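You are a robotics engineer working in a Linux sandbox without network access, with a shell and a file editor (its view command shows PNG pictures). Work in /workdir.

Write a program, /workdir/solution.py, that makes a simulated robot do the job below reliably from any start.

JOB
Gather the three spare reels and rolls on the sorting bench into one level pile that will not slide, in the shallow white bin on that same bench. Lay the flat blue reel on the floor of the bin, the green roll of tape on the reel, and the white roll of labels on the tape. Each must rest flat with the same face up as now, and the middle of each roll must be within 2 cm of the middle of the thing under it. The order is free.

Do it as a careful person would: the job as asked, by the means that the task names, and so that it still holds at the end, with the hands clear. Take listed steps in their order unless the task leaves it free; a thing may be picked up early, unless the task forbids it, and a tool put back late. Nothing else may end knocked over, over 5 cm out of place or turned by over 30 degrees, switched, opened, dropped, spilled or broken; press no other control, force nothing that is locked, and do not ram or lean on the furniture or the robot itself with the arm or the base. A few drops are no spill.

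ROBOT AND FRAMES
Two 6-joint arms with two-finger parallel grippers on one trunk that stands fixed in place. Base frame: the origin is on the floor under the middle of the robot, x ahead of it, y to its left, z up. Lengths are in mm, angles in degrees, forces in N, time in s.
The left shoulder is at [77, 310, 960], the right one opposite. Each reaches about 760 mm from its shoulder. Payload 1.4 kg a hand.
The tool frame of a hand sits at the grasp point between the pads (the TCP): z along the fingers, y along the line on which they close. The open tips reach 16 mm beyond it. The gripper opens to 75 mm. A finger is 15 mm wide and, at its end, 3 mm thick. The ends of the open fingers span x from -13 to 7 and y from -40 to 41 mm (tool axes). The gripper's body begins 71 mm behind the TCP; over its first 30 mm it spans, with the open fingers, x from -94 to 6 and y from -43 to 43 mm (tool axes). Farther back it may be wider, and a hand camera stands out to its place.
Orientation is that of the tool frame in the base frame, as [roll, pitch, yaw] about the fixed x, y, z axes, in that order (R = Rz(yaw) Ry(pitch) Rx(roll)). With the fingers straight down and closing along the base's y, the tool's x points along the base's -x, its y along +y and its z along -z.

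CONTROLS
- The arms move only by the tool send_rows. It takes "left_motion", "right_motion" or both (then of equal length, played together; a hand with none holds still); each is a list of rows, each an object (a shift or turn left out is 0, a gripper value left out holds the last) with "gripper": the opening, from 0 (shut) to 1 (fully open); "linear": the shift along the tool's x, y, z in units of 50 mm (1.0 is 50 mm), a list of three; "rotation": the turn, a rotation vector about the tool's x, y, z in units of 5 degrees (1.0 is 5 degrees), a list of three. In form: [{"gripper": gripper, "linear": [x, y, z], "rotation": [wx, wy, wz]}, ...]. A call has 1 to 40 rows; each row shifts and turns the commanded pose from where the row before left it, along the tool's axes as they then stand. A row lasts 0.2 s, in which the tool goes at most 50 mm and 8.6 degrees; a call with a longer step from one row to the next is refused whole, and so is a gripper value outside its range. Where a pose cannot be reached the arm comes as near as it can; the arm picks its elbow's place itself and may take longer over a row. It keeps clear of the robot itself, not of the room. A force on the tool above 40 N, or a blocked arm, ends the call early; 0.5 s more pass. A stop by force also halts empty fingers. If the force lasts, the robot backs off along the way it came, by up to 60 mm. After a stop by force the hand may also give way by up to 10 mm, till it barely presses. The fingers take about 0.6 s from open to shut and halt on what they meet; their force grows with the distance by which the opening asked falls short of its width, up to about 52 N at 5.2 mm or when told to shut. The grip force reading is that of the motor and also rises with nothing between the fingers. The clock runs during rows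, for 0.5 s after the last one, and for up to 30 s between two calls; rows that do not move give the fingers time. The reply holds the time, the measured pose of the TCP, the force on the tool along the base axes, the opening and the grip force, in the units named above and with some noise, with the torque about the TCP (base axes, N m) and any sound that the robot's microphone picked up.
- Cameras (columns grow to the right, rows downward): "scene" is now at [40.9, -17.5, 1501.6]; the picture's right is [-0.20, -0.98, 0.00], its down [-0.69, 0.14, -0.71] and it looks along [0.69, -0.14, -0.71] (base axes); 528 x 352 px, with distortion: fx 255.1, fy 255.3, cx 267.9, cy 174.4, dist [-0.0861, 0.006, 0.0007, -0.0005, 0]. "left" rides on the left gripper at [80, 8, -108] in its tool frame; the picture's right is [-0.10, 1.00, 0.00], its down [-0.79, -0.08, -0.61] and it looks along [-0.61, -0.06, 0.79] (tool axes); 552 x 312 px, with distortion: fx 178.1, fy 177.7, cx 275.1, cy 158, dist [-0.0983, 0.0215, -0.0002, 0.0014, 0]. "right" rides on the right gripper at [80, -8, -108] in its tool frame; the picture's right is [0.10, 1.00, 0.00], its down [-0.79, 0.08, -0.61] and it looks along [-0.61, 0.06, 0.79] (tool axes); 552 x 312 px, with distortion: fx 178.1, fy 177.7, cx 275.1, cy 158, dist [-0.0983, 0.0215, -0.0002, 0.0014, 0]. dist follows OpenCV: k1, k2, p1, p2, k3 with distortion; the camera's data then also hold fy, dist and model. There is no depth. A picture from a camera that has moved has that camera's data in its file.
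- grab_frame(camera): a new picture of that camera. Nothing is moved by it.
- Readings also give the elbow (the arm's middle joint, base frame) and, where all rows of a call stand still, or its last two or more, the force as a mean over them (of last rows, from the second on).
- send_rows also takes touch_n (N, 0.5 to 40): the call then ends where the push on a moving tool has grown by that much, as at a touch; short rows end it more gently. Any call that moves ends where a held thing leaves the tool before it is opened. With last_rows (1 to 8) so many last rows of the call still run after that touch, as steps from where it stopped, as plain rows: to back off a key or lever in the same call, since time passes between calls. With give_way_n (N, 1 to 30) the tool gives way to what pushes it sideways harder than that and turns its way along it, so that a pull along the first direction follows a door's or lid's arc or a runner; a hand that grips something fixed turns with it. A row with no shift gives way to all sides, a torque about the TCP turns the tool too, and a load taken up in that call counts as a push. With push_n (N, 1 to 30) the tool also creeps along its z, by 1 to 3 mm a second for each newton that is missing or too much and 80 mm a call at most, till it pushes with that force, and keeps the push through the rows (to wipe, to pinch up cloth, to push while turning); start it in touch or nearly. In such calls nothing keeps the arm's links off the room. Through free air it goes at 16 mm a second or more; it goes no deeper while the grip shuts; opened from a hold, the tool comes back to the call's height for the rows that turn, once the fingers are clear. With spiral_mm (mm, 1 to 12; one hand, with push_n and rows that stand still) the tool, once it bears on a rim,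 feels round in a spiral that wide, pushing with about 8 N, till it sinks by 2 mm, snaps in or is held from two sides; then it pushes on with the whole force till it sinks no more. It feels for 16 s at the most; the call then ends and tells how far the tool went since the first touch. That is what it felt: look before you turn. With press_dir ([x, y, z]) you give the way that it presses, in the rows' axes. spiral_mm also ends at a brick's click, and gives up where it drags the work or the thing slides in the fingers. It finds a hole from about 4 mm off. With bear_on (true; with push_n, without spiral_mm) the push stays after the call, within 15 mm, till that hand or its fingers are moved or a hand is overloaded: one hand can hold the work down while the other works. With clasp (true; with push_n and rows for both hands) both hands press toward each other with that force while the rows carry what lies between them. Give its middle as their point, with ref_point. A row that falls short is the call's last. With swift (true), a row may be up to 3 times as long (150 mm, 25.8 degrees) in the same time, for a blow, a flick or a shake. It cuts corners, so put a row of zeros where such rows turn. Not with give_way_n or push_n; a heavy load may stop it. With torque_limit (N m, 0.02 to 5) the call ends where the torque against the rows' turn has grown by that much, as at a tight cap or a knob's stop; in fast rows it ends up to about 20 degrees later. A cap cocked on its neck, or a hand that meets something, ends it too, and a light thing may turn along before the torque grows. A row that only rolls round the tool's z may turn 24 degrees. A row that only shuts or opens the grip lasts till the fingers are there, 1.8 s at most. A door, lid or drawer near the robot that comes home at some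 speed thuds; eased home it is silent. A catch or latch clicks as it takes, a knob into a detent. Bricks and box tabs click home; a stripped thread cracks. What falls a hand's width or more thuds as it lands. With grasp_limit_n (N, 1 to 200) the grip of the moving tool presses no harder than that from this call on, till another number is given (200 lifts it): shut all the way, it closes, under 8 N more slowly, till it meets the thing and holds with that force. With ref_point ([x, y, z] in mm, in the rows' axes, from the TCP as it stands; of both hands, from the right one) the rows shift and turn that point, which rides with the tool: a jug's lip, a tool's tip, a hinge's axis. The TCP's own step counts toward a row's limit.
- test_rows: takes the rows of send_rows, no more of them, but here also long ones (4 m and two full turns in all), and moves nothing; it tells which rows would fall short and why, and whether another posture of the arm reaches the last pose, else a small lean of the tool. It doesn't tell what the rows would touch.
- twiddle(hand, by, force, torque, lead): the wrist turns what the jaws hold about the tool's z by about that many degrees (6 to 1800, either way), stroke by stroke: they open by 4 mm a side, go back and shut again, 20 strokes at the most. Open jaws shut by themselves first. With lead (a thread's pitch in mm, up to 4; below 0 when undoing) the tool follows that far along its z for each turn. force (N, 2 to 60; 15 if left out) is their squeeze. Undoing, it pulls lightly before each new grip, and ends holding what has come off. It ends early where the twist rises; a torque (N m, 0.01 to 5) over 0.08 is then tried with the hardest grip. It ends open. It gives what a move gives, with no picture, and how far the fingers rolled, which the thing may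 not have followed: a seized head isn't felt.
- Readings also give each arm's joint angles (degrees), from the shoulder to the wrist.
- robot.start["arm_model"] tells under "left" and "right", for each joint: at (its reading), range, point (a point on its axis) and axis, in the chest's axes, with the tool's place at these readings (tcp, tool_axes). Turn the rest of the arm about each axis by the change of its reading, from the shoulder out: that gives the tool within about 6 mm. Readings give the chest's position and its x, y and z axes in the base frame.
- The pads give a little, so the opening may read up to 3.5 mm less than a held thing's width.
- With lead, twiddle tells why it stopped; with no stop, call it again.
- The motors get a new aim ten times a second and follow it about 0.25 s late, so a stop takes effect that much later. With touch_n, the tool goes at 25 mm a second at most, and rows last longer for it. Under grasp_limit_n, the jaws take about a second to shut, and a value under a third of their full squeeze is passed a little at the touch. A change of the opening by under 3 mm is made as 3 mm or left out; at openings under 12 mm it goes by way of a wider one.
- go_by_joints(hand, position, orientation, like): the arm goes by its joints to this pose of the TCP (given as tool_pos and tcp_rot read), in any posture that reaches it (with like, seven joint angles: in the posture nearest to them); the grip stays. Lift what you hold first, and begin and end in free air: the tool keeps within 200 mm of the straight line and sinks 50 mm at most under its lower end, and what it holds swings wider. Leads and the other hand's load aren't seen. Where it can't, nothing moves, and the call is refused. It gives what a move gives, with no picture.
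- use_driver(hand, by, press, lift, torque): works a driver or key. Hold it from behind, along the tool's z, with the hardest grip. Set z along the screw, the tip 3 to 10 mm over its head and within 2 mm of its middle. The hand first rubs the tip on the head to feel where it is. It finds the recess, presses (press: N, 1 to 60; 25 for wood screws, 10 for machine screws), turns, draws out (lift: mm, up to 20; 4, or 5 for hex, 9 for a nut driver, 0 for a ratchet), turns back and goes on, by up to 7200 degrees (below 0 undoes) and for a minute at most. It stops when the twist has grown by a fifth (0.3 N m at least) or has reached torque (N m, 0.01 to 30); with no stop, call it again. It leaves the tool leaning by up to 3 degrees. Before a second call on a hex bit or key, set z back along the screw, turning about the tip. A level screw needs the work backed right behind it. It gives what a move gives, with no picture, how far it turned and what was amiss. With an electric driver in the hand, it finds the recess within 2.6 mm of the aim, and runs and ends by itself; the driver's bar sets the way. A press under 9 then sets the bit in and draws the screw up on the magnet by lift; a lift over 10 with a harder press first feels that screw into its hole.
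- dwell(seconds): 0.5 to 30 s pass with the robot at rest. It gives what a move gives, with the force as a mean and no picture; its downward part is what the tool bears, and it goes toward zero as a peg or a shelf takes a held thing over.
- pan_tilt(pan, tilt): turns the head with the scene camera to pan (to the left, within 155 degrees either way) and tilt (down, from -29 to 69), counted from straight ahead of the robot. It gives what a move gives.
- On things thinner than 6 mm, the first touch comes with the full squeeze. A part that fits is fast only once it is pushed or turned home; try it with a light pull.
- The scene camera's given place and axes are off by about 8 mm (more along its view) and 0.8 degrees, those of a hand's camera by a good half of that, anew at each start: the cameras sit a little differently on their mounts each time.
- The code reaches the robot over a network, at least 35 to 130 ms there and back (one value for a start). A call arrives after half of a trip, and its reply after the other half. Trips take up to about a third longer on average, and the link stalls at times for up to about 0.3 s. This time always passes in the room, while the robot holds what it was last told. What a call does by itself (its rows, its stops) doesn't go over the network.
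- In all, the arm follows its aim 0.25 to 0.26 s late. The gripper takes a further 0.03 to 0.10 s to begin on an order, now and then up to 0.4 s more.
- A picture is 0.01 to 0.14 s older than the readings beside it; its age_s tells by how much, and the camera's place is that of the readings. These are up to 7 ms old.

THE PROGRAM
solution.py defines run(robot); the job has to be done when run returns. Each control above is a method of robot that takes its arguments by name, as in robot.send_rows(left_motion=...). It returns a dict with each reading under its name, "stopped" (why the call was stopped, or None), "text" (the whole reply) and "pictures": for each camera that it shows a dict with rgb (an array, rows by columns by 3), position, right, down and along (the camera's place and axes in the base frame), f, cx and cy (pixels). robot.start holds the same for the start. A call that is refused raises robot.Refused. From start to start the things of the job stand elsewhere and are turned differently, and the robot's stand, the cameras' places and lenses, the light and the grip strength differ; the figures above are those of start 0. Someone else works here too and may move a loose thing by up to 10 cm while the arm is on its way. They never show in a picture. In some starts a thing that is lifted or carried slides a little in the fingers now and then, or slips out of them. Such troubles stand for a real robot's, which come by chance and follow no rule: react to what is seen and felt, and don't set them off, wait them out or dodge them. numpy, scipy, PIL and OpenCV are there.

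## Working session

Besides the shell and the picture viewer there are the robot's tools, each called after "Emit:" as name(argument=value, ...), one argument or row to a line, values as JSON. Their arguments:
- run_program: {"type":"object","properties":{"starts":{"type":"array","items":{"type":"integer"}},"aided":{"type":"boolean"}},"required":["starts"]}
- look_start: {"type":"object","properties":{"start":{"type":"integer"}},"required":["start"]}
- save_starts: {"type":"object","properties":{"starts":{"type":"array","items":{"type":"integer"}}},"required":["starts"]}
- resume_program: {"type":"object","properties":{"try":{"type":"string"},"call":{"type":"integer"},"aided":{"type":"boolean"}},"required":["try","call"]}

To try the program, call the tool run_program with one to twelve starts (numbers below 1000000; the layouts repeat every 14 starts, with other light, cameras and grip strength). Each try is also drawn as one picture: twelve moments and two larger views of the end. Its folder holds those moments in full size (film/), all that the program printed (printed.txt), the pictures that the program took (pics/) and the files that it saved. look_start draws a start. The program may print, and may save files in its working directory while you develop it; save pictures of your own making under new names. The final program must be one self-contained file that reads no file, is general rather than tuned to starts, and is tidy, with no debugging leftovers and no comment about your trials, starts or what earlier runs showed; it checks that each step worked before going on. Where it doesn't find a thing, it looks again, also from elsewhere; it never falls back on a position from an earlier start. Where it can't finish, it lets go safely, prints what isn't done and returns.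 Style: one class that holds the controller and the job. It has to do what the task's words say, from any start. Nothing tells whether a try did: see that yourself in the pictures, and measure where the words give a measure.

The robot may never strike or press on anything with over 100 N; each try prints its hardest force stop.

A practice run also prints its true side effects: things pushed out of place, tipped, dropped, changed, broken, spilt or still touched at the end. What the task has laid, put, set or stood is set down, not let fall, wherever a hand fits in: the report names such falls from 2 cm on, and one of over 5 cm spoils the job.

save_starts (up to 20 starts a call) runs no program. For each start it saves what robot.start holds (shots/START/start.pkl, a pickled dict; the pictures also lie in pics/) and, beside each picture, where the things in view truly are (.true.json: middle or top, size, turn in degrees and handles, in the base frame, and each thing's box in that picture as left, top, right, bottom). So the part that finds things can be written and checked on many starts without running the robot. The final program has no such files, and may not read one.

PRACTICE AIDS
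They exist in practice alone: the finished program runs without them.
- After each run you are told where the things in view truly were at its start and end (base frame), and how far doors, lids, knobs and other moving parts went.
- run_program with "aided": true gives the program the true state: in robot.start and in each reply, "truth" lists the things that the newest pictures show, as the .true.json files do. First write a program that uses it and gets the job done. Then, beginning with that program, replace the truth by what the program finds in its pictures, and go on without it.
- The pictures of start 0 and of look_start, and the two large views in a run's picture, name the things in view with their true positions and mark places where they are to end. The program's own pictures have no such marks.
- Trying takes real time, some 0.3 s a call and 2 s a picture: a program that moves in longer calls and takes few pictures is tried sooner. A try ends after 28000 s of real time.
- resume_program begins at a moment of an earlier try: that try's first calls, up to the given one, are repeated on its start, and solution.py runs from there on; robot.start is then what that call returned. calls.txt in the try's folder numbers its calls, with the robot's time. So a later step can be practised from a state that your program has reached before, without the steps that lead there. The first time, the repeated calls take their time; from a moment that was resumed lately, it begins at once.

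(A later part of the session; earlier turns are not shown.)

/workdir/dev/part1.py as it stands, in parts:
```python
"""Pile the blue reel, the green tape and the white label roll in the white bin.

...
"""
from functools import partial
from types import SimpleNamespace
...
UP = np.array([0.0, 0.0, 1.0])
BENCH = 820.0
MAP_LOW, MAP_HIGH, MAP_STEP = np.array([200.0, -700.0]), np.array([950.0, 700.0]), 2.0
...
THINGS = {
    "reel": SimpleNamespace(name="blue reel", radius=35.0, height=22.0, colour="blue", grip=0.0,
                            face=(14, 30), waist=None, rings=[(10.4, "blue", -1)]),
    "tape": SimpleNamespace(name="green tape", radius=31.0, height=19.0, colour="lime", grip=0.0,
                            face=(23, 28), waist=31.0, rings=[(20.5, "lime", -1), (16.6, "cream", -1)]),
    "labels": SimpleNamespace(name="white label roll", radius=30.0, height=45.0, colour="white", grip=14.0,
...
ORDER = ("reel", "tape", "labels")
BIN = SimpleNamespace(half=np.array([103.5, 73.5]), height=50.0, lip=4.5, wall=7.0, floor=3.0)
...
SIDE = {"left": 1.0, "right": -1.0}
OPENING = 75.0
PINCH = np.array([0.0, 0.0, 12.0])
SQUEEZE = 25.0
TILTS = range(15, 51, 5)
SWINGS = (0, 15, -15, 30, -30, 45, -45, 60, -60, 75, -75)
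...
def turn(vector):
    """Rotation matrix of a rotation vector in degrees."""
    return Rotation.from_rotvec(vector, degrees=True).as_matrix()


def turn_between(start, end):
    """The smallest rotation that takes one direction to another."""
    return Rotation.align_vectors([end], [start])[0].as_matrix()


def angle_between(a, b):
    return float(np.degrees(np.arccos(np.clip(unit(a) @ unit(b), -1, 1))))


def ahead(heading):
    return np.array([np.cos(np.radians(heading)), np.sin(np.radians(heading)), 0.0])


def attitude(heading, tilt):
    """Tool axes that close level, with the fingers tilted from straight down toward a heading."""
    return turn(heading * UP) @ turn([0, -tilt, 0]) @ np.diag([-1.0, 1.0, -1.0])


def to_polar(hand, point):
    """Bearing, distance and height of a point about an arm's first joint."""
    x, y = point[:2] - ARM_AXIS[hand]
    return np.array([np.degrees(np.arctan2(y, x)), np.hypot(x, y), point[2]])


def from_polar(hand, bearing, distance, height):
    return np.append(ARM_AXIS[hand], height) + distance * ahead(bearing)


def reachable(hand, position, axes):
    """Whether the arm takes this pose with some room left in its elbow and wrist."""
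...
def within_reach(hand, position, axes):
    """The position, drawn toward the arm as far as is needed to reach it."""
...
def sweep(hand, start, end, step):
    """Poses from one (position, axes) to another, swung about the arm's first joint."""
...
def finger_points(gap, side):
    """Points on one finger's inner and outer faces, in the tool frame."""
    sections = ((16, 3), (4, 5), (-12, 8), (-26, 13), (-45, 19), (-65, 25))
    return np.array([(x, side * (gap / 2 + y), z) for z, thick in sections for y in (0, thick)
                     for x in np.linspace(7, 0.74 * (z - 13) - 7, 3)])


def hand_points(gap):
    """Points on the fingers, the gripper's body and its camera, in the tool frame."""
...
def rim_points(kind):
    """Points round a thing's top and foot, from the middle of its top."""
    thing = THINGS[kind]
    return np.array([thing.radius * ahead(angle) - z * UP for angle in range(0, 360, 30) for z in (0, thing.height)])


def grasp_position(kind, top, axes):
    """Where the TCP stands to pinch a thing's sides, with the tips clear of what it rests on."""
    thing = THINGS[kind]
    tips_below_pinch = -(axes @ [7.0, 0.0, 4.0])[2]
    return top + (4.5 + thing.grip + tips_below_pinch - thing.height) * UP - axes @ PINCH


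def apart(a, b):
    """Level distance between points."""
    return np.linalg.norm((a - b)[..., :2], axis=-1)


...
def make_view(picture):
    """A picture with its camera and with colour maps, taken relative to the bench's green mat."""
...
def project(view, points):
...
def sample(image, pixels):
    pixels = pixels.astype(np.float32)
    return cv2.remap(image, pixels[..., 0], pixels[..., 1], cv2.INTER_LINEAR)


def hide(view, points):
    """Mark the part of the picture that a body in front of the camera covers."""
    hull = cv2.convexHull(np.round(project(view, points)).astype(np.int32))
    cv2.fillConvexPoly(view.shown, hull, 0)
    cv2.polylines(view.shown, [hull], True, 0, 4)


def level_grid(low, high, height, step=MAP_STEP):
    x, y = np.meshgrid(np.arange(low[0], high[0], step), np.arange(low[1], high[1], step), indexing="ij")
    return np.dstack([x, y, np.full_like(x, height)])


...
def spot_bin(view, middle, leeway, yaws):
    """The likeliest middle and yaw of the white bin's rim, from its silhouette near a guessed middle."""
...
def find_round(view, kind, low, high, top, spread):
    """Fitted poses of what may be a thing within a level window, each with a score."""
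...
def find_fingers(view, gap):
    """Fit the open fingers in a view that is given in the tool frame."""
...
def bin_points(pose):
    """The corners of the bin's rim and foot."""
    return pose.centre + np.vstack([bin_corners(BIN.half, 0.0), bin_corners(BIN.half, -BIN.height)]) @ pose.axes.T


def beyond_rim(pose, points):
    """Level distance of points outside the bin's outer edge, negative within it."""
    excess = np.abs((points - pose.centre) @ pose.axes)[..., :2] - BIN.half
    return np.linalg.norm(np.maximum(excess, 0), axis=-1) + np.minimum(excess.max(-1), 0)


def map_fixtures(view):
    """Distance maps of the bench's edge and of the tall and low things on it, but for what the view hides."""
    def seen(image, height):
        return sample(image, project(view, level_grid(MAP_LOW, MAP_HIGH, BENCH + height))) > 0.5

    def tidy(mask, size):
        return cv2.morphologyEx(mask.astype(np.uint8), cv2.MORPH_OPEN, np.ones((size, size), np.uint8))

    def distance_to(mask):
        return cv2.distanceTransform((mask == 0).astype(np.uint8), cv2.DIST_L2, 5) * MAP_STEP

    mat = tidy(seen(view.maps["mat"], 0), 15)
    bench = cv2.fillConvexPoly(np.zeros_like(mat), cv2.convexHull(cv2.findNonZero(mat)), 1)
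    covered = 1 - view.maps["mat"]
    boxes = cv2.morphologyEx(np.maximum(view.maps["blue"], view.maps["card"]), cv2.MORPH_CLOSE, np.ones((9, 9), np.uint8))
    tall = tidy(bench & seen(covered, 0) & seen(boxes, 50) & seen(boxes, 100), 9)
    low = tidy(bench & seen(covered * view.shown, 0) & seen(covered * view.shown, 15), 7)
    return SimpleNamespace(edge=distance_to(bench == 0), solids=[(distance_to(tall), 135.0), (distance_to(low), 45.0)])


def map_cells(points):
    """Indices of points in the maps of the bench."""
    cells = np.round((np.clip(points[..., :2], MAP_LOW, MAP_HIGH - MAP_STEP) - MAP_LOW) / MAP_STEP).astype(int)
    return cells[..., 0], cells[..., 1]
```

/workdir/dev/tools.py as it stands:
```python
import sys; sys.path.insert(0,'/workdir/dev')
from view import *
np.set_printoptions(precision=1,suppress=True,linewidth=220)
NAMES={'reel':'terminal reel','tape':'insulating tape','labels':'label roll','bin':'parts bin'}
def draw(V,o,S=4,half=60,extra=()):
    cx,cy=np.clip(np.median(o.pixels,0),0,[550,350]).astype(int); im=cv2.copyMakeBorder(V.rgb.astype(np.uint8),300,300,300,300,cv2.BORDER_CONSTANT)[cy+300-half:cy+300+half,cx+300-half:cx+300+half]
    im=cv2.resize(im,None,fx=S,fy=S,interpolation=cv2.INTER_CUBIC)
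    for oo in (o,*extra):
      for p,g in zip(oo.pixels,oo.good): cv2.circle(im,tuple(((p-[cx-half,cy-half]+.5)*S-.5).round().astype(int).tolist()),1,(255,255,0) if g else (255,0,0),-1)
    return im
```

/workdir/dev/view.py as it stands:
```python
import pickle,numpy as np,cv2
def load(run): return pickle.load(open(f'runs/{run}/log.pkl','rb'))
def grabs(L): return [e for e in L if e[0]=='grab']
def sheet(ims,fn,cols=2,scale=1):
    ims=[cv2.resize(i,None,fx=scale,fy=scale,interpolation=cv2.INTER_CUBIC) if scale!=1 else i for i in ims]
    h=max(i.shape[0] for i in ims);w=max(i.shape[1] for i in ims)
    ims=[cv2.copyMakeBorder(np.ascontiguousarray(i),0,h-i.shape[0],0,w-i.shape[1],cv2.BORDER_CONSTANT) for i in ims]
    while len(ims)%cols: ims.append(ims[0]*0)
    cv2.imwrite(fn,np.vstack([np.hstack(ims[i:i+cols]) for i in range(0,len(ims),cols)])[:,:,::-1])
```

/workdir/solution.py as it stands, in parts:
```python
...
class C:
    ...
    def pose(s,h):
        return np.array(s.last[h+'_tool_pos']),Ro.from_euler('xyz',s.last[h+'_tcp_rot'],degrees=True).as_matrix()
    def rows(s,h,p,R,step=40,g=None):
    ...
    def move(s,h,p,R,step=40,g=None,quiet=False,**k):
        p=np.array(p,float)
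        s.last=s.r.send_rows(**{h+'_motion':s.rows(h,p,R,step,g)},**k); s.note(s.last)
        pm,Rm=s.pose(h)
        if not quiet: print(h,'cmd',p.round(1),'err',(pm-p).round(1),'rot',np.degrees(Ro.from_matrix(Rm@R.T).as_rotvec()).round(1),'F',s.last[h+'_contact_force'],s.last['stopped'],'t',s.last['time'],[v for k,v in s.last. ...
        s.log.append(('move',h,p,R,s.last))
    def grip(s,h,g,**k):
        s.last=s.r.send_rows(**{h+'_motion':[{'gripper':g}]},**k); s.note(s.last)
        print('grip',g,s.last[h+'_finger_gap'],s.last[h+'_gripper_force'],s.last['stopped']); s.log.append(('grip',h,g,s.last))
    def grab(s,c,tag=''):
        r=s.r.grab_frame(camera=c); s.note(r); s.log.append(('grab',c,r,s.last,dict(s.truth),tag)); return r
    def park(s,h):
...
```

View /tmp/h.png

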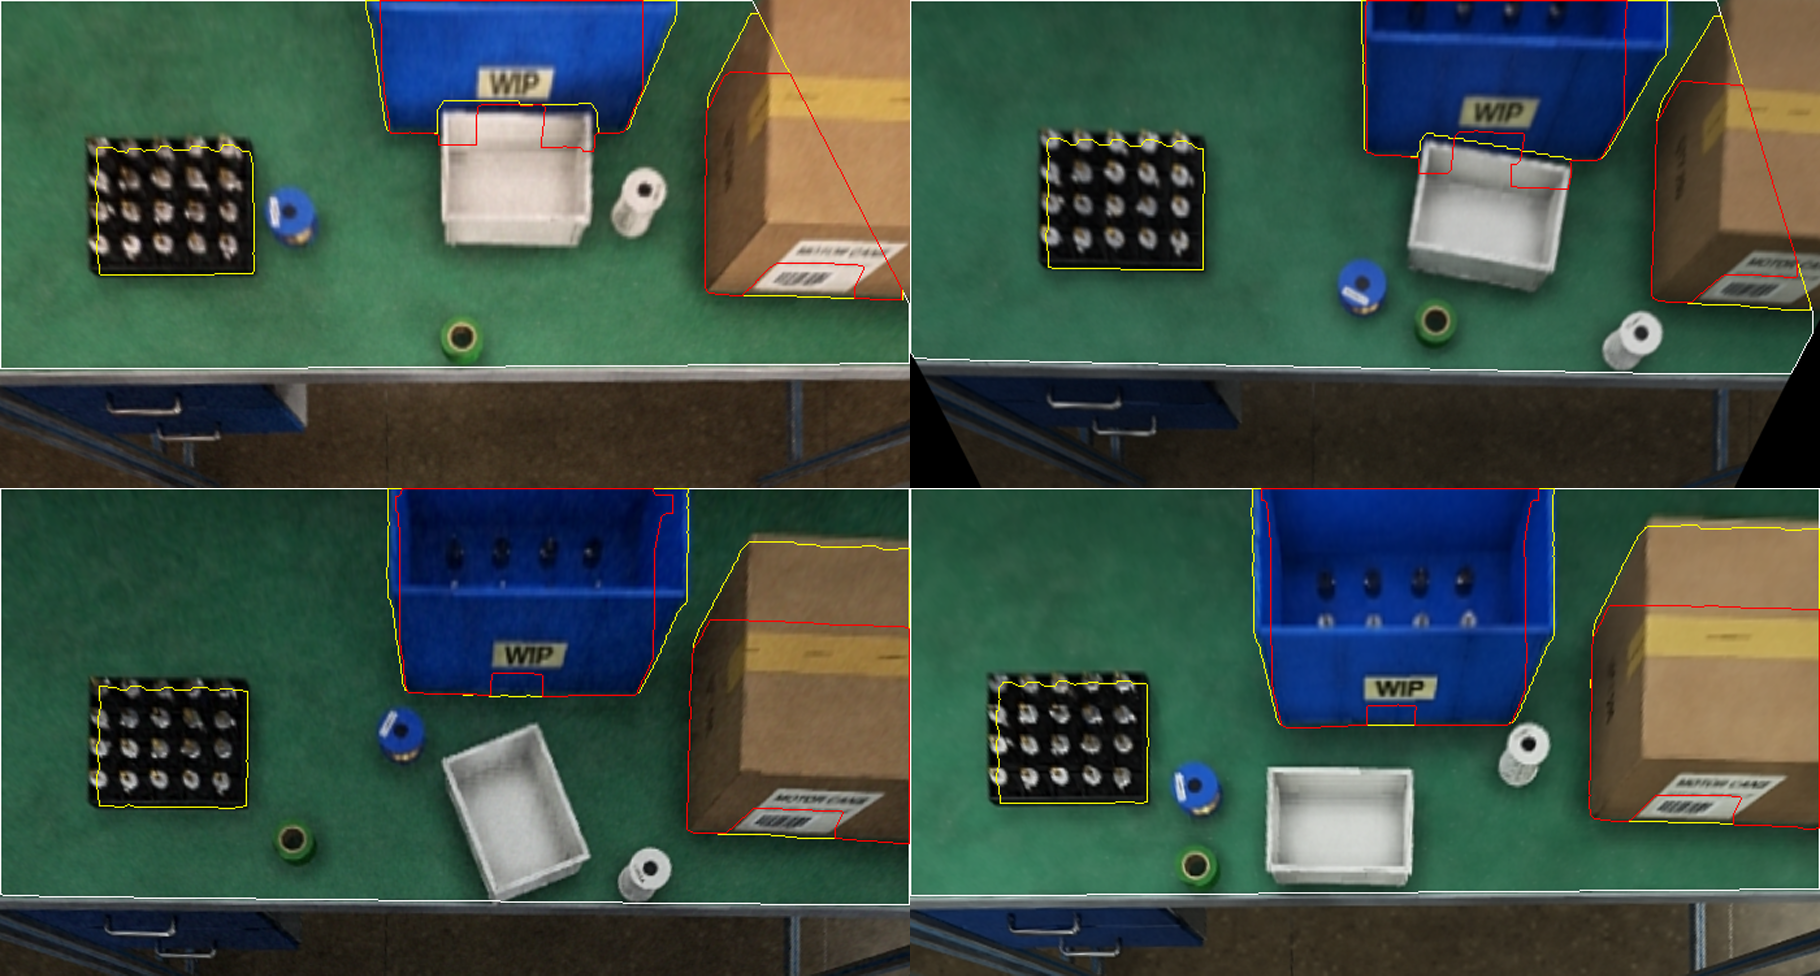

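```bash
cd /workdir; python3 - <<'E'
s=open('dev/part1.py').read()
s=s.replace('''    mat = tidy(seen(view.maps["mat"], 0), 15)
''','''    def filled(mask):
        for contour in cv2.findContours(mask, cv2.RETR_EXTERNAL, cv2.CHAIN_APPROX_SIMPLE)[0]:
            cv2.fillConvexPoly(mask, cv2.convexHull(contour), 1)
        return mask

    mat = tidy(seen(view.maps["mat"], 0), 15)
''')
s=s.replace('''    tall = tidy(bench & seen(covered, 0) & seen(boxes, 50) & seen(boxes, 100), 9)
''','''    tall = filled(tidy(bench & seen(covered * view.shown, 0) & seen(boxes, 50) & seen(boxes, 100), 9))
''')
open('dev/part1.py','w').write(s)
E
cat > dev/part2.py <<'E'


class Piler:
    """The controller and the job.

    Places on the bench are kept in the head camera's frame; drift[hand] turns them into that hand's frame.
    A step that fails raises RuntimeError, after which the bench is surveyed anew.
    """

    def __init__(self, robot):
        self.robot = robot
        self.reading = robot.start
        self.sag = {hand: np.eye(3) for hand in SIDE}
        self.mount = {hand: np.zeros(3) for hand in SIDE}
        self.drift = {hand: np.zeros(3) for hand in SIDE}
        self.fixtures = None
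        self.bin = None
        self.tops = {}
        self.decoys = []
        self.pile = []
        self.load = None

    # ------------------------------------------------------------ moving

    def pose(self, hand):
        """The TCP's position and the tool's true axes."""
        axes = Rotation.from_euler("xyz", self.reading[hand + "_tcp_rot"], degrees=True).as_matrix()
        return np.array(self.reading[hand + "_tool_pos"]), axes @ self.sag[hand]

    def gap(self, hand):
        return self.reading[hand + "_finger_gap"]

    def send(self, hand, rows, **options):
        self.reading = self.robot.send_rows(**{hand + "_motion": rows}, **options)
        if self.load and self.gap(self.load.hand) < 2 * THINGS[self.load.kind].radius - 16:
            kind, self.load = self.load.kind, None
            raise RuntimeError(f"the {THINGS[kind].name} slipped out of the fingers")
        if self.reading["stopped"]:
            raise RuntimeError(f"the {hand} arm was stopped: {self.reading['stopped']}")

    def move(self, hand, *goals, step=30.0):
        """Go through poses. The rows start from the measured pose, so each move takes out the last one's error."""
        rows, (position, axes), sag = [], self.pose(hand), self.sag[hand]
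        for goal in goals:
            for next_position, next_axes in sweep(hand, (position, axes), goal, step):
                rotation = Rotation.from_matrix(sag @ axes.T @ next_axes @ sag.T).as_rotvec(degrees=True)
                rows.append({"linear": (sag @ axes.T @ (next_position - position) / 50).tolist(),
                             "rotation": (rotation / 5).tolist()})
                position, axes = next_position, next_axes
        rows.append({"linear": [0, 0, 0]})
        for first in range(0, len(rows), 40):
            self.send(hand, rows[first:first + 40])

    def settle(self, hand, position, axes, tolerance):
        """Move until the pose reads within a tolerance along, across and above the tool's heading."""
        frame = np.array([np.cross(axes[:, 1], UP), axes[:, 1], UP])
        for _ in range(5):
            self.move(hand, (position, axes), step=15.0)
            if np.all(np.abs(frame @ (self.pose(hand)[0] - position)) <= tolerance):
                return

    def travel(self, hand, position, axes):
        """Go up, across and down, no higher than it takes to clear everything on the way."""
        start, start_axes = self.pose(hand)
        body = hand_points(OPENING)
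        if self.load:
            body = np.vstack([body, self.load.centre + rim_points(self.load.kind) @ self.load.axes.T])
        for height in np.arange(min(start[2], position[2]), 1080, 8.0):
            first, last = ((within_reach(hand, np.append(point[:2], max(point[2], height)), frame), frame)
                           for point, frame in ((start, start_axes), (position, axes)))
            points = np.vstack([point + body @ frame.T for point, frame in [first] + sweep(hand, first, last, 15.0)])
            if points[:, 2].min() > BENCH + 20 and self.clearance(points - self.drift[hand], self.tops) > 20:
                break
        if first[0][2] > start[2] + 10:
            self.move(hand, first)
        self.move(hand, last, (within_reach(hand, position, axes), axes), step=25.0 if self.load else 40.0)

    def open(self, hand):
        self.load = None
        self.send(hand, [{"gripper": 1.0}, {}])

    def park(self, hand):
        """Take a hand up and aside, out of the head camera's view."""
        bearing = 70 * SIDE[hand]
        goal = from_polar(hand, bearing, 270.0, 1040.0)
        position, axes = self.pose(hand)
        if np.linalg.norm(position - goal) > 30:
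            raised = within_reach(hand, np.append(position[:2], max(position[2], 1000.0)), axes)
            self.move(hand, (raised, axes), (goal, attitude(bearing, 20)), step=40.0)

    # ------------------------------------------------------------ seeing

    def head_view(self, pan):
        self.reading = self.robot.pan_tilt(pan=pan, tilt=52)
        return make_view(self.robot.grab_frame(camera="scene")["pictures"]["scene"])

    def hand_view(self, hand, calibrate=False):
        """A hand's picture, placed by the fingers in it and by the tool's true axes."""
        view = make_view(self.robot.grab_frame(camera=hand)["pictures"][hand])
        position, axes = self.pose(hand)
        as_read = axes @ self.sag[hand].T
        view.origin, view.axes = (view.origin - position) @ as_read, view.axes @ as_read
        if calibrate:
            fingers = find_fingers(view, self.gap(hand))
            if fingers.quality > 0.6:
                self.mount[hand] = -fingers.centre
        view.origin = view.origin + self.mount[hand]
        for side in (1, -1):
            hide(view, finger_points(self.gap(hand), side))
        view.origin, view.axes = position + axes @ view.origin, view.axes @ axes.T
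        return view

    def level_by(self, hand, fit):
        """Learn the arm's sag from something that lies level, and return where that then is."""
        position, axes = self.pose(hand)
        righting = turn_between(fit.axes[:, 2], UP)
        self.sag[hand] = self.sag[hand] @ axes.T @ righting @ axes
        return position + righting @ (fit.centre - position)

    def sight(self, hand, view, kind, top, leeway):
        """Find a thing that lies flat about an expected top, in the hand's frame."""
        fits = find_round(view, kind, top[:2] - leeway, top[:2] + leeway, top[2], [15, 15, 12, 5, 5, 0.1])
        fits.append(fit_outline(view, partial(round_outline, kind), top, np.eye(3), [10, 10, 10, 5, 5, 0.1], 12.0))
        fit = max(fits, key=lambda fit: fit.quality)
        if fit.quality < 0.4:
            raise RuntimeError(f"the {THINGS[kind].name} is not where it was")
        if angle_between(fit.axes[:, 2], UP) > 9:
            raise RuntimeError(f"the {THINGS[kind].name} does not lie flat")
        return self.level_by(hand, fit)

    def track(self, hand, kind, top):
        """Measure again, from close by, a thing that was just sighted."""
        fit = fit_outline(self.hand_view(hand), partial(round_outline, kind), top, np.eye(3), [4, 4, 4, 1, 1, 0.1], 6.0)
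        if fit.quality < 0.5:
            raise RuntimeError(f"the {THINGS[kind].name} has moved")
        return self.level_by(hand, fit)

    def measure_load(self, view):
        """Find how the held thing sits in the fingers now, and mark what it hides."""
        load = self.load
        position, axes = self.pose(load.hand)
        fit = fit_outline(view, partial(round_outline, load.kind), position + axes @ load.centre, axes @ load.axes,
                          [5, 5, 5, 6, 6, 0.1], 10.0)
        if fit.quality > 0.4:
            load.centre, load.axes = (fit.centre - position) @ axes, axes.T @ fit.axes
        hide(view, position + (load.centre + rim_points(load.kind) @ load.axes.T) @ axes.T)

    def sight_bin(self, hand, view):
        """The middle of the bin's floor in the hand's frame."""
        yaw = np.degrees(np.arctan2(self.bin.axes[1, 0], self.bin.axes[0, 0]))
        middle = np.append(self.bin.centre[:2], BENCH + BIN.height) + self.drift[hand]
        middle, yaw = spot_bin(view, middle, 30.0, yaw + np.array([-4, 0, 4]))
        fit = fit_outline(view, bin_outline, middle, turn(yaw * UP), [15, 15, 6, 1.5, 1.5, 4], 14.0)
        if fit.quality < 0.45:
            raise RuntimeError("the white bin is not where it was")
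        return fit.centre + (BIN.floor - BIN.height) * UP

    def survey(self):
        """Find the bin, the things that are not yet piled and whatever else stands on the bench."""
        for hand in SIDE:
            self.park(hand)
        for pan in (0, 20, -20):
            view = self.head_view(pan)
            if self.find_bin(view):
                break
        else:
            raise RuntimeError("the white bin is not to be seen")
        self.tops = {kind: self.tops[kind] for kind in self.pile}
        self.find_things(view)
        hide(view, bin_points(self.bin))
        for kind, top in self.tops.items():
            hide(view, top + rim_points(kind))
        self.fixtures = map_fixtures(view)

    def find_bin(self, view):
        grid = level_grid(MAP_LOW, MAP_HIGH, BENCH + BIN.height, 4.0)
        white = cv2.blur(sample(view.maps["white"], project(view, grid)), (33, 33))
        middle, yaw = spot_bin(view, grid[np.unravel_index(white.argmax(), white.shape)], 70.0, range(0, 180, 5))
        fit = fit_outline(view, bin_outline, middle, turn(yaw * UP), [15, 15, 2, 0.3, 0.3, 4], 10.0)
        if fit.quality > 0.45:
            self.bin = fit
        return fit.quality > 0.45

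    def find_things(self, view):
        for kind in ORDER:
            if kind not in self.tops:
                fits = find_round(view, kind, MAP_LOW, MAP_HIGH, BENCH + THINGS[kind].height, [10, 10, 1, 0.5, 0.5, 0.1])
                fit = max(fits, key=lambda fit: fit.score, default=None)
                if fit and fit.score > 0.15:
                    self.tops[kind] = self.resting(kind, fit.centre)

    # ------------------------------------------------------------ planning

    def in_bin(self, point):
        return beyond_rim(self.bin, point) < 0

    def resting(self, kind, point):
        """The top of a thing that stands at a point on the bench or on the bin's floor."""
        return np.append(point[:2], BENCH + THINGS[kind].height + BIN.floor * self.in_bin(point))

    def clearance(self, points, tops):
        """Least distance from points to the fixtures, the bin's walls and the given things."""
        solids = [(distances[map_cells(points)], BENCH + height) for distances, height in self.fixtures.solids]
        solids.append((np.abs(beyond_rim(self.bin, points) + BIN.wall / 2) - BIN.wall / 2, BENCH + BIN.height))
        solids += [(apart(points, top) - THINGS[kind].radius, top[2]) for kind, top in tops.items()]
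        return min(np.hypot(np.maximum(beside, 0), np.maximum(points[:, 2] - height, 0)).min()
                   for beside, height in solids)

    def neighbours(self, kind, top):
        """The other things that rise above the foot of one."""
        foot = top[2] - THINGS[kind].height
        return {other: at for other, at in self.tops.items() if other != kind and at[2] > foot + 8}

    def grasps(self, kind, top):
        """The cheapest way to hold a thing at a place for each hand and tilt: {(hand, tilt): (cost, heading)}."""
        body, others, best = hand_points(OPENING), self.neighbours(kind, top), {}
        rise = max(BENCH + BIN.height + 20 + THINGS[kind].height - top[2], 20) if self.in_bin(top) else 0
        for hand, tilt, swing in product(SIDE, TILTS, SWINGS):
            cost = 0.5 * (tilt / 15) ** 2 + (swing / 30) ** 2
            if cost >= best.get((hand, tilt), (np.inf,))[0]:
                continue
            heading = to_polar(hand, top + self.drift[hand])[0] + swing
            axes, back = attitude(heading, tilt), -STAND_BACK * ahead(heading)
            position = grasp_position(kind, top, axes)
            if not all(reachable(hand, position + self.drift[hand] + shift, axes)
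                       for shift in (-0.2 * back, 0.5 * back + rise * UP)):
                continue
            room = self.clearance(np.vstack([position + shift + body @ axes.T for shift in (0, back)]), others)
            cost += (max(22 - room, 0) / 4) ** 2
            if room > 4 and cost < best.get((hand, tilt), (np.inf,))[0]:
                best[hand, tilt] = (cost, heading)
        return best

    def free_spots(self, kind):
        """Places on the bench, between the arms, where a thing can be put down for a while."""
        grid = level_grid((360, -240), (620, 260), BENCH + THINGS[kind].height, 40.0).reshape(-1, 3)
        return [top for top in grid if self.fixtures.edge[map_cells(top)] > 70 and not self.in_bin(top)
                and self.clearance(top + rim_points(kind), self.neighbours(kind, top)) > 30]

    def goal(self, kind):
        """Where a thing's top is to be in the pile."""
        if self.pile:
            return self.tops[self.pile[-1]] + THINGS[kind].height * UP
        return self.resting(kind, self.bin.centre)

    def plan(self, kind):
        """The next carry: straight to the pile, or first to a spot from where it gets there more easily."""
        def carries(source, target, top, further=0.0):
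            return [SimpleNamespace(cost=source[key][0] + target[key][0] + further, hand=key[0], tilt=key[1],
                                    take=source[key][1], put=target[key][1], top=top, last=not further)
                    for key in source if key in target]

        here, there = self.grasps(kind, self.tops[kind]), self.grasps(kind, self.goal(kind))
        plans = carries(here, there, self.goal(kind))
        if min((plan.cost for plan in plans), default=np.inf) > 12:
            for top in self.free_spots(kind):
                between = self.grasps(kind, top)
                onward = [plan.cost for plan in carries(between, there, top)]
                if onward:
                    plans += carries(here, between, top, min(onward) + 4 + apart(top, self.tops[kind]) / 200)
        if not plans:
            raise RuntimeError(f"the {THINGS[kind].name} cannot be reached")
        return min(plans, key=lambda plan: plan.cost)

    # ------------------------------------------------------------ handling

    def look_from_above(self, hand, kind, top, heading, tilt):
        """Go to where the hand's camera sees a thing whole, and measure it in the hand's frame."""
        axes = attitude(heading, tilt)
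        self.travel(hand, grasp_position(kind, top, axes) + 90 * UP - tilt * ahead(heading), axes)
        return self.sight(hand, self.hand_view(hand, calibrate=True), kind, top, 45.0)

    def approach(self, kind):
        """Plan a carry and look at the thing with the hand that is to take it, till both agree."""
        for _ in range(3):
            plan = self.plan(kind)
            for hand in SIDE:
                if hand != plan.hand:
                    self.park(hand)
            expected = self.tops[kind] + self.drift[plan.hand]
            top = self.look_from_above(plan.hand, kind, expected, plan.take, plan.tilt)
            if apart(top, self.tops[kind]) > 40:
                raise RuntimeError(f"the {THINGS[kind].name} has moved")
            self.drift[plan.hand][:2] = (top - self.tops[kind])[:2]
            if apart(top, expected) < 8:
                break
        return plan, top

    def pick(self, kind, plan, top):
        hand, axes = plan.hand, attitude(plan.take, plan.tilt)
        frame = np.array([ahead(plan.take), axes[:, 1], UP])
        stages = ((STAND_BACK, 35, (6, 2.0, 6)), (STAND_BACK, 0, (5, 1.0, 2.5)), (0, 0, (3, 1.5, 2.5)))
        for back, up, tolerance in stages:
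            for _ in range(3):
                offset = up * UP - back * ahead(plan.take)
                self.settle(hand, grasp_position(kind, top, axes) + offset, axes, tolerance)
                top = self.track(hand, kind, top)
                error = frame @ (grasp_position(kind, top, axes) + offset - self.pose(hand)[0])
                if np.all(np.abs(error) < 1.4 * np.array(tolerance)):
                    break
        self.send(hand, [{"gripper": 0.0}, {}], grasp_limit_n=SQUEEZE)
        if not -12 < self.gap(hand) - 2 * THINGS[kind].radius < 2:
            raise RuntimeError(f"the fingers did not close on the {THINGS[kind].name}")
        position, axes = self.pose(hand)
        self.load = SimpleNamespace(kind=kind, hand=hand, origin=top, heading=plan.take, tilt=plan.tilt,
                                    centre=(top - position) @ axes * [1, 0, 1], axes=axes.T)
        del self.tops[kind]

    def load_pose(self, top, heading):
        """The pose that brings the held thing level, with its top at a point."""
        axes = attitude(heading, self.load.tilt)
        lean = Rotation.from_matrix(turn_between(axes @ self.load.axes[:, 2], UP)).as_rotvec(degrees=True)
        axes = turn(lean * min(1, 8 / max(np.linalg.norm(lean), 1e-6))) @ axes
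        return top - axes @ self.load.centre, axes

    def set_down(self, top, heading):
        """Lower the held thing till it rests with its top at about a point, and let go."""
        hand, name = self.load.hand, THINGS[self.load.kind].name
        position, axes = self.load_pose(top, heading)
        high = self.pose(hand)[0][2] - position[2]
        self.settle(hand, within_reach(hand, position + high * UP, axes), axes, (4, 4, 10))
        self.move(hand, (position + 16 * UP, axes), step=15.0)
        press = 0.0
        while press < 10:
            before = self.pose(hand)[0][2]
            self.move(hand, (np.append(position[:2], before - 5), axes))
            after = self.pose(hand)[0][2]
            press = press + 5 - (before - after) if before - after < 2 else 0.0
            if after < position[2] - 15:
                raise RuntimeError(f"the {name} finds nothing to rest on")
        if after > position[2] + 9:
            raise RuntimeError(f"something is in the way of the {name}")
        self.move(hand, (self.pose(hand)[0] + 0.7 * press * UP, self.pose(hand)[1]))
        self.open(hand)
        position, axes = self.pose(hand)
        self.move(hand, (position + 30 * UP - 12 * ahead(heading), axes), step=10.0)

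    def carry(self, kind):
        """Take a thing to the pile, or to a spot on its way there, and check how it lies."""
        plan, top = self.approach(kind)
        hand, thing = plan.hand, THINGS[kind]
        self.pick(kind, plan, top)
        target = plan.top + self.drift[hand]
        hover = max(BENCH + BIN.height + 25 + thing.height - target[2], 55) if plan.last else 25
        self.travel(hand, *self.load_pose(target + hover * UP, plan.put))
        view = self.hand_view(hand)
        self.measure_load(view)
        if plan.last and self.pile:
            target = self.sight(hand, view, self.pile[-1], target - thing.height * UP, 45.0) + thing.height * UP
        elif plan.last:
            target = self.sight_bin(hand, view) + thing.height * UP
        else:
            target[2] = top[2]
        self.set_down(target, plan.put)
        self.tops[kind] = plan.top
        top = self.look_from_above(hand, kind, target, plan.put, plan.tilt)
        self.tops[kind] = np.append((top - self.drift[hand])[:2], plan.top[2])
        if plan.last and apart(top, target) < 12 and abs(top[2] - target[2]) < 9:
            self.pile.append(kind)

    def recover(self):
        """After a failed step: put back what is held, open the hands and take them away."""
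        if self.load:
            load = self.load
            self.travel(load.hand, *self.load_pose(load.origin + 25 * UP, load.heading))
            self.set_down(load.origin, load.heading)
        for hand in SIDE:
            if self.gap(hand) < OPENING - 2:
                self.open(hand)
            self.park(hand)

    # ------------------------------------------------------------ the job

    def work(self):
        surveyed = False
        for _ in range(14):
            if len(self.pile) == len(ORDER):
                break
            try:
                if not surveyed:
                    self.recover()
                    self.survey()
                    surveyed = True
                kind = ORDER[len(self.pile)]
                if kind not in self.tops:
                    raise RuntimeError(f"the {THINGS[kind].name} is not to be seen")
                self.carry(kind)
            except (RuntimeError, self.robot.Refused) as trouble:
                print(f"Looking again: {trouble}.")
                surveyed = False
        self.recover()
        missing = [THINGS[kind].name for kind in ORDER if kind not in self.pile]
        print("Not piled in the white bin: " + ", ".join(missing) + "." if missing else "The pile is in the white bin.")


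def run(robot):
    Piler(robot).work()
E
sed -i 's/^from functools import partial/from functools import partial\nfrom itertools import product/; s/^SQUEEZE = 25.0/SQUEEZE = 25.0\nSTAND_BACK = 22.0/' dev/part1.py
cat > dev/tail.py <<'E'


# ======== development only
import pickle as _pk, time as _tm, traceback as _tb
_LOG = []; _TXT = []; _ST = {'depth': 0, 'truth': {}, 'pic': None, 'npic': 0}
np.set_printoptions(precision=1, suppress=True, linewidth=250)
_NM = {'reel': 'terminal reel', 'tape': 'insulating tape', 'labels': 'label roll', 'bin': 'parts bin'}
def _say(*a): _TXT.append('  ' * _ST['depth'] + ' '.join(str(x) for x in a))
def _short(v):
    if isinstance(v, np.ndarray):
        if v.shape == (3, 3): return 'R(h%.0f t%.1f r%.1f)' % (np.degrees(np.arctan2(-v[0, 1], v[1, 1])), np.degrees(np.arccos(np.clip(-v[2, 2], -1, 1))), np.degrees(v[2, 1]))
        return str(v) if v.size < 7 else 'arr'
    if isinstance(v, SimpleNamespace):
        if hasattr(v, 'rgb'): return 'view'
        return '{' + ' '.join(f'{k}={_short(x)}' for k, x in vars(v).items()) + '}'
    if isinstance(v, (tuple, list)): return '(' + ', '.join(_short(x) for x in v) + ')'
    if isinstance(v, float): return '%.1f' % v
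    return str(v)
class _Spy:
    def __init__(s, r): s.r = r; s.start = r.start; s.Refused = r.Refused; s.n = 0; s.last = r.start
    def __getattr__(s, name):
        def call(**k):
            r = getattr(s.r, name)(**k); s.n += 1
            for t in r.get('truth', []): _ST['truth'][t['name']] = t
            if name == 'grab_frame':
                _ST['npic'] += 1; _ST['pic'] = _ST['npic']
                _LOG.append(('grab', k['camera'], r, s.last, dict(_ST['truth']), _ST['npic']))
                _say('#%d PIC %d %s' % (s.n, _ST['npic'], k['camera']), *['%s%s t%s' % (a, np.array(t['centre']), t['tilt']) for a, b in _NM.items() for t in r.get('truth', []) if t['name'] == b])
            else:
                s.last = r; _LOG.append((name, k, r))
                for h in SIDE:
                    if h + '_motion' in k:
                        _say('#%d' % s.n, 't%.1f' % r['time'], h[0], len(k[h + '_motion']), 'rows ->', np.array(r[h + '_tool_pos']), 'F', np.array(r[h + '_contact_force']), 'gap', r[h + '_finger_gap'], r[h + '_gripper_force'], r['stopped'] or '', *[x for x in r if 'reach' in x or 'sound' in x or 'heard' in x], *([r['text'][-200:]] if r['stopped'] else []))
            return r
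        return call
def _trace(name):
    f = getattr(Piler, name)
    def g(self, *a, **k):
        _say(name, *[_short(x) for x in a]); _ST['depth'] += 1
        try:
            v = f(self, *a, **k)
            if v is not None: _say('=>', _short(v))
            return v
        except Exception as e:
            _say('!!', repr(e)); raise
        finally: _ST['depth'] -= 1
    setattr(Piler, name, g)
for _n in ('settle travel park sight track measure_load sight_bin survey plan look_from_above approach pick set_down carry recover drag search inspect hold_still').split():
    if hasattr(Piler, _n): _trace(_n)
_fit = fit_outline
def fit_outline(view, outline, centre, axes, spread, slack=8.0):
    o = _fit(view, outline, centre, axes, spread, slack)
    what = getattr(outline, 'args', ['bin'])[0]
    _LOG.append(('fit', _ST['pic'], what, o, {k: getattr(view, k) for k in ('origin', 'axes')}, (centre, axes, spread, slack)))
    if o.quality > .25 or _ST['depth'] > 1: _say('fit', what, 'q%.2f' % o.quality, o.centre, 'moved', o.centre - centre, 'n', np.degrees(o.axes[:2, 2]), 'doubt', o.doubt[:4])
    return o
def run(robot):
    import builtins
    global print
    def print(*a): builtins.print(*a); _say('PRINT', *a)
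    p = Piler(_Spy(robot))
    try: p.work()
    except Exception: builtins.print(_tb.format_exc()[-900:])
    finally:
        builtins.print('time', p.reading['time'], 'pics', _ST['npic'], 'calls', p.robot.n)
        open('trace.txt', 'w').write('\n'.join(_TXT) + '\n'); _pk.dump(_LOG, open('log.pkl', 'wb'))
E
cat > dev/build.sh <<'E'
#!/bin/bash
cd /workdir
if [ "$1" = final ]; then cat dev/part1.py dev/part2.py > solution.py; else cat dev/part1.py dev/part2.py dev/tail.py > solution.py; fi
cat dev/part1.py dev/part2.py > dev/sol.py
python3 -c "import ast;ast.parse(open('solution.py').read())"
E
chmod +x dev/build.sh; dev/build.sh
cat > dev/t8.py <<'E'
from tools import *; from sol import *
import time,json,glob
class R: pass
for run in ('004_start0','004_start3','004_start5','004_start10'):
    L=load(run); g=grabs(L)[0]; r=R(); r.start=g[3]; p=Piler(r); p.park=lambda h:None; p.head_view=lambda pan:make_view(g[2]['pictures']['scene'])
    t=time.time(); p.survey(); print(run,'survey %.1f'%(time.time()-t))
    for kind in ORDER:
        t=time.time(); pl=p.plan(kind); print('  ',kind,p.tops[kind],{k:(np.round(v,1) if not isinstance(v,(str,bool)) else v) for k,v in vars(pl).items()},'%.1f'%(time.time()-t))
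        if not pl.last:
            p.tops[kind]=pl.top; pl=p.plan(kind); print('     ',{k:(np.round(v,1) if not isinstance(v,(str,bool)) else v) for k,v in vars(pl).items()})
        p.tops[kind]=pl.top; p.pile.append(kind)
E
python3 dev/t8.py | sed 's/np.float64//g; s/np.int64//g'
```

```text
004_start0 survey 0.8
   reel [604.6 245.  842. ] {'cost': (36.6), 'hand': 'left', 'tilt': (20), 'take': (9.2), 'put': (-18.4), 'top': array([480., 160., 842.]), 'last': False} 0.2
      {'cost': (27.1), 'hand': 'right', 'tilt': (40), 'take': (47.6), 'put': (5.2), 'top': array([641.4, -85.9, 845. ]), 'last': True}
   tape [417.9 -11.2 839. ] {'cost': (10.5), 'hand': 'right', 'tilt': (40), 'take': (38.9), 'put': (5.2), 'top': array([641.4, -85.9, 864. ]), 'last': True} 0.0
   labels [ 615.3 -272.8  865. ] {'cost': (7.1), 'hand': 'right', 'tilt': (40), 'take': (2.8), 'put': (20.2), 'top': array([641.4, -85.9, 909. ]), 'last': True} 0.0
004_start3 survey 0.8
   reel [497.2   3.1 842. ] {'cost': (3.3), 'hand': 'right', 'tilt': (20), 'take': (34.7), 'put': (-1.9), 'top': array([ 584.9, -177.5,  845. ]), 'last': True} 0.0
   tape [ 443.6 -106.7  839. ] {'cost': (2.0), 'hand': 'right', 'tilt': (20), 'take': (26.7), 'put': (-1.9), 'top': array([ 584.9, -177.5,  864. ]), 'last': True} 0.0
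   labels [ 409.6 -397.3  865. ] {'cost': (2.8), 'hand': 'right', 'tilt': (25), 'take': (-15.5), 'put': (13.1), 'top': array([ 584.9, -177.5,  909. ]), 'last': True} 0.0
004_start5 survey 0.8
   reel [558.2  80.8 842. ] {'cost': (5.1), 'hand': 'left', 'tilt': (20), 'take': (-8.7), 'put': (-61.8), 'top': array([424.1, -87.8, 845. ]), 'last': True} 0.0
   tape [397.9 242.1 839. ] {'cost': (2.0), 'hand': 'left', 'tilt': (20), 'take': (-9.7), 'put': (-61.8), 'top': array([424.1, -87.8, 864. ]), 'last': True} 0.0
   labels [ 341.8 -281.5  865. ] {'cost': (1.0), 'hand': 'right', 'tilt': (15), 'take': (3.8), 'put': (30.2), 'top': array([424.1, -87.8, 909. ]), 'last': True} 0.0
004_start10 survey 0.8
   reel [476.3 253.3 842. ] {'cost': (2.0), 'hand': 'left', 'tilt': (15), 'take': (-6.4), 'put': (-7.3), 'top': array([408.3,  34.7, 845. ]), 'last': True} 0.1
   tape [358.5 251.9 839. ] {'cost': (2.0), 'hand': 'left', 'tilt': (15), 'take': (-9.1), 'put': (-7.3), 'top': array([408.3,  34.7, 864. ]), 'last': True} 0.0
   labels [ 520.2 -236.1  865. ] {'cost': (4.0), 'hand': 'right', 'tilt': (30), 'take': (7.9), 'put': (43.9), 'top': array([408.3,  34.7, 909. ]), 'last': True} 0.0
```

Emit:
run_program(
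  starts=[3,5],
  aided=true,
)

```text
start 3: the program ran to its end; ended at 305 s after 217 calls; force stops 0; side effects: bin was pushed out of place; picture: runs/005_start3/film.png
truly, at the start (base frame, mm): terminal reel middle [488.0, -4.0, 831.0], turned -117.0 degrees; parts bin middle [581.0, -182.0, 845.0], turned -99.0 degrees; insulating tape middle [438.0, -113.0, 829.0], turned 101.0 degrees; label roll middle [410.0, -402.0, 842.0], turned 126.0 degrees; pinion motor middle [543.0, 304.0, 841.0], turned 27.0 degrees; pinion motor middle [538.0, 259.0, 841.0], turned 166.0 degrees; pinion motor middle [542.0, 352.0, 841.0], turned 57.0 degrees; pinion motor middle [538.0, 396.0, 841.0], turned 158.0 degrees; pinion motor middle [542.0, 443.0, 841.0], turned 64.0 degrees; pinion motor middle [587.0, 305.0, 841.0], turned 96.0 degrees; pinion motor middle [586.0, 351.0, 841.0], turned 131.0 degrees; pinion motor middle [589.0, 258.0, 841.0], turned 27.0 degrees; pinion motor middle [588.0, 396.0, 841.0], turned 46.0 degrees; pinion motor middle [589.0, 440.0, 841.0], turned -58.0 degrees; parts tray middle [610.0, 350.0, 828.0], turned -90.0 degrees; pinion motor middle [633.0, 303.0, 841.0], turned -122.0 degrees
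truly, at the end (base frame, mm): terminal reel middle [524.0, -281.0, 835.0], turned -156.0 degrees; parts bin middle [528.0, -280.0, 845.0], turned -102.0 degrees; insulating tape middle [515.0, -285.0, 855.0], turned 72.0 degrees; label roll middle [414.0, -402.0, 842.0], turned 127.0 degrees
Looking again: something is in the way of the white label roll.
Looking again: the green tape is not where it was.
Looking again: the white label roll has moved.
Looking again: the white label roll is not where it was.
Looking again: the white label roll is not where it was.
Looking again: the white label roll is not where it was.
Looking again: the white label roll is not where it was.
Looking again: the white label roll is not where it was.
Looking again: the white label roll is not where it was.
Looking again: the white label roll is not where it was.
Looking again: the white label roll is not where it was.
Looking again: the white label roll is not where it was.
Not piled in the white bin: white label roll.
time 305.1 pics 55 calls 217

start 5: the program ran to its end; ended at 279 s after 167 calls; force stops 0; side effects: none; picture: runs/005_start5/film.png
truly, at the start (base frame, mm): terminal reel middle [572.0, 94.0, 831.0], turned 153.0 degrees; parts bin middle [439.0, -76.0, 845.0], turned -158.0 degrees; insulating tape middle [409.0, 255.0, 829.0], turned 109.0 degrees; label roll middle [357.0, -270.0, 842.0], turned -152.0 degrees; pinion motor middle [488.0, 359.0, 841.0], turned 166.0 degrees; pinion motor middle [539.0, 358.0, 841.0], turned 27.0 degrees; pinion motor middle [493.0, 404.0, 841.0], turned 27.0 degrees; pinion motor middle [537.0, 405.0, 841.0], turned 96.0 degrees; pinion motor middle [582.0, 357.0, 841.0], turned -103.0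 degrees; pinion motor middle [492.0, 452.0, 841.0], turned 57.0 degrees; pinion motor middle [583.0, 403.0, 841.0], turned -122.0 degrees; pinion motor middle [536.0, 451.0, 841.0], turned 131.0 degrees; pinion motor middle [628.0, 356.0, 841.0], turned -103.0 degrees; pinion motor middle [488.0, 496.0, 841.0], turned 158.0 degrees; parts tray middle [560.0, 450.0, 828.0], turned -90.0 degrees
truly, at the end (base frame, mm): terminal reel middle [572.0, 94.0, 831.0], turned 153.0 degrees; parts bin middle [439.0, -76.0, 845.0], turned -158.0 degrees; insulating tape middle [409.0, 255.0, 829.0], turned 109.0 degrees; label roll middle [357.0, -270.0, 842.0], turned -152.0 degrees
Looking again: the blue reel has moved.
Looking again: the blue reel has moved.
Looking again: the blue reel has moved.
Looking again: the blue reel has moved.
Looking again: the blue reel has moved.
Looking again: the blue reel has moved.
Looking again: the blue reel has moved.
Looking again: the blue reel has moved.
Looking again: the blue reel has moved.
Looking again: the blue reel has moved.
Looking again: the blue reel has moved.
Looking again: the blue reel is not where it was.
Looking again: the blue reel is not where it was.
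Looking again: the blue reel is not where it was.
Not piled in the white bin: blue reel, green tape, white label roll.
time 279.0 pics 59 calls 167
```

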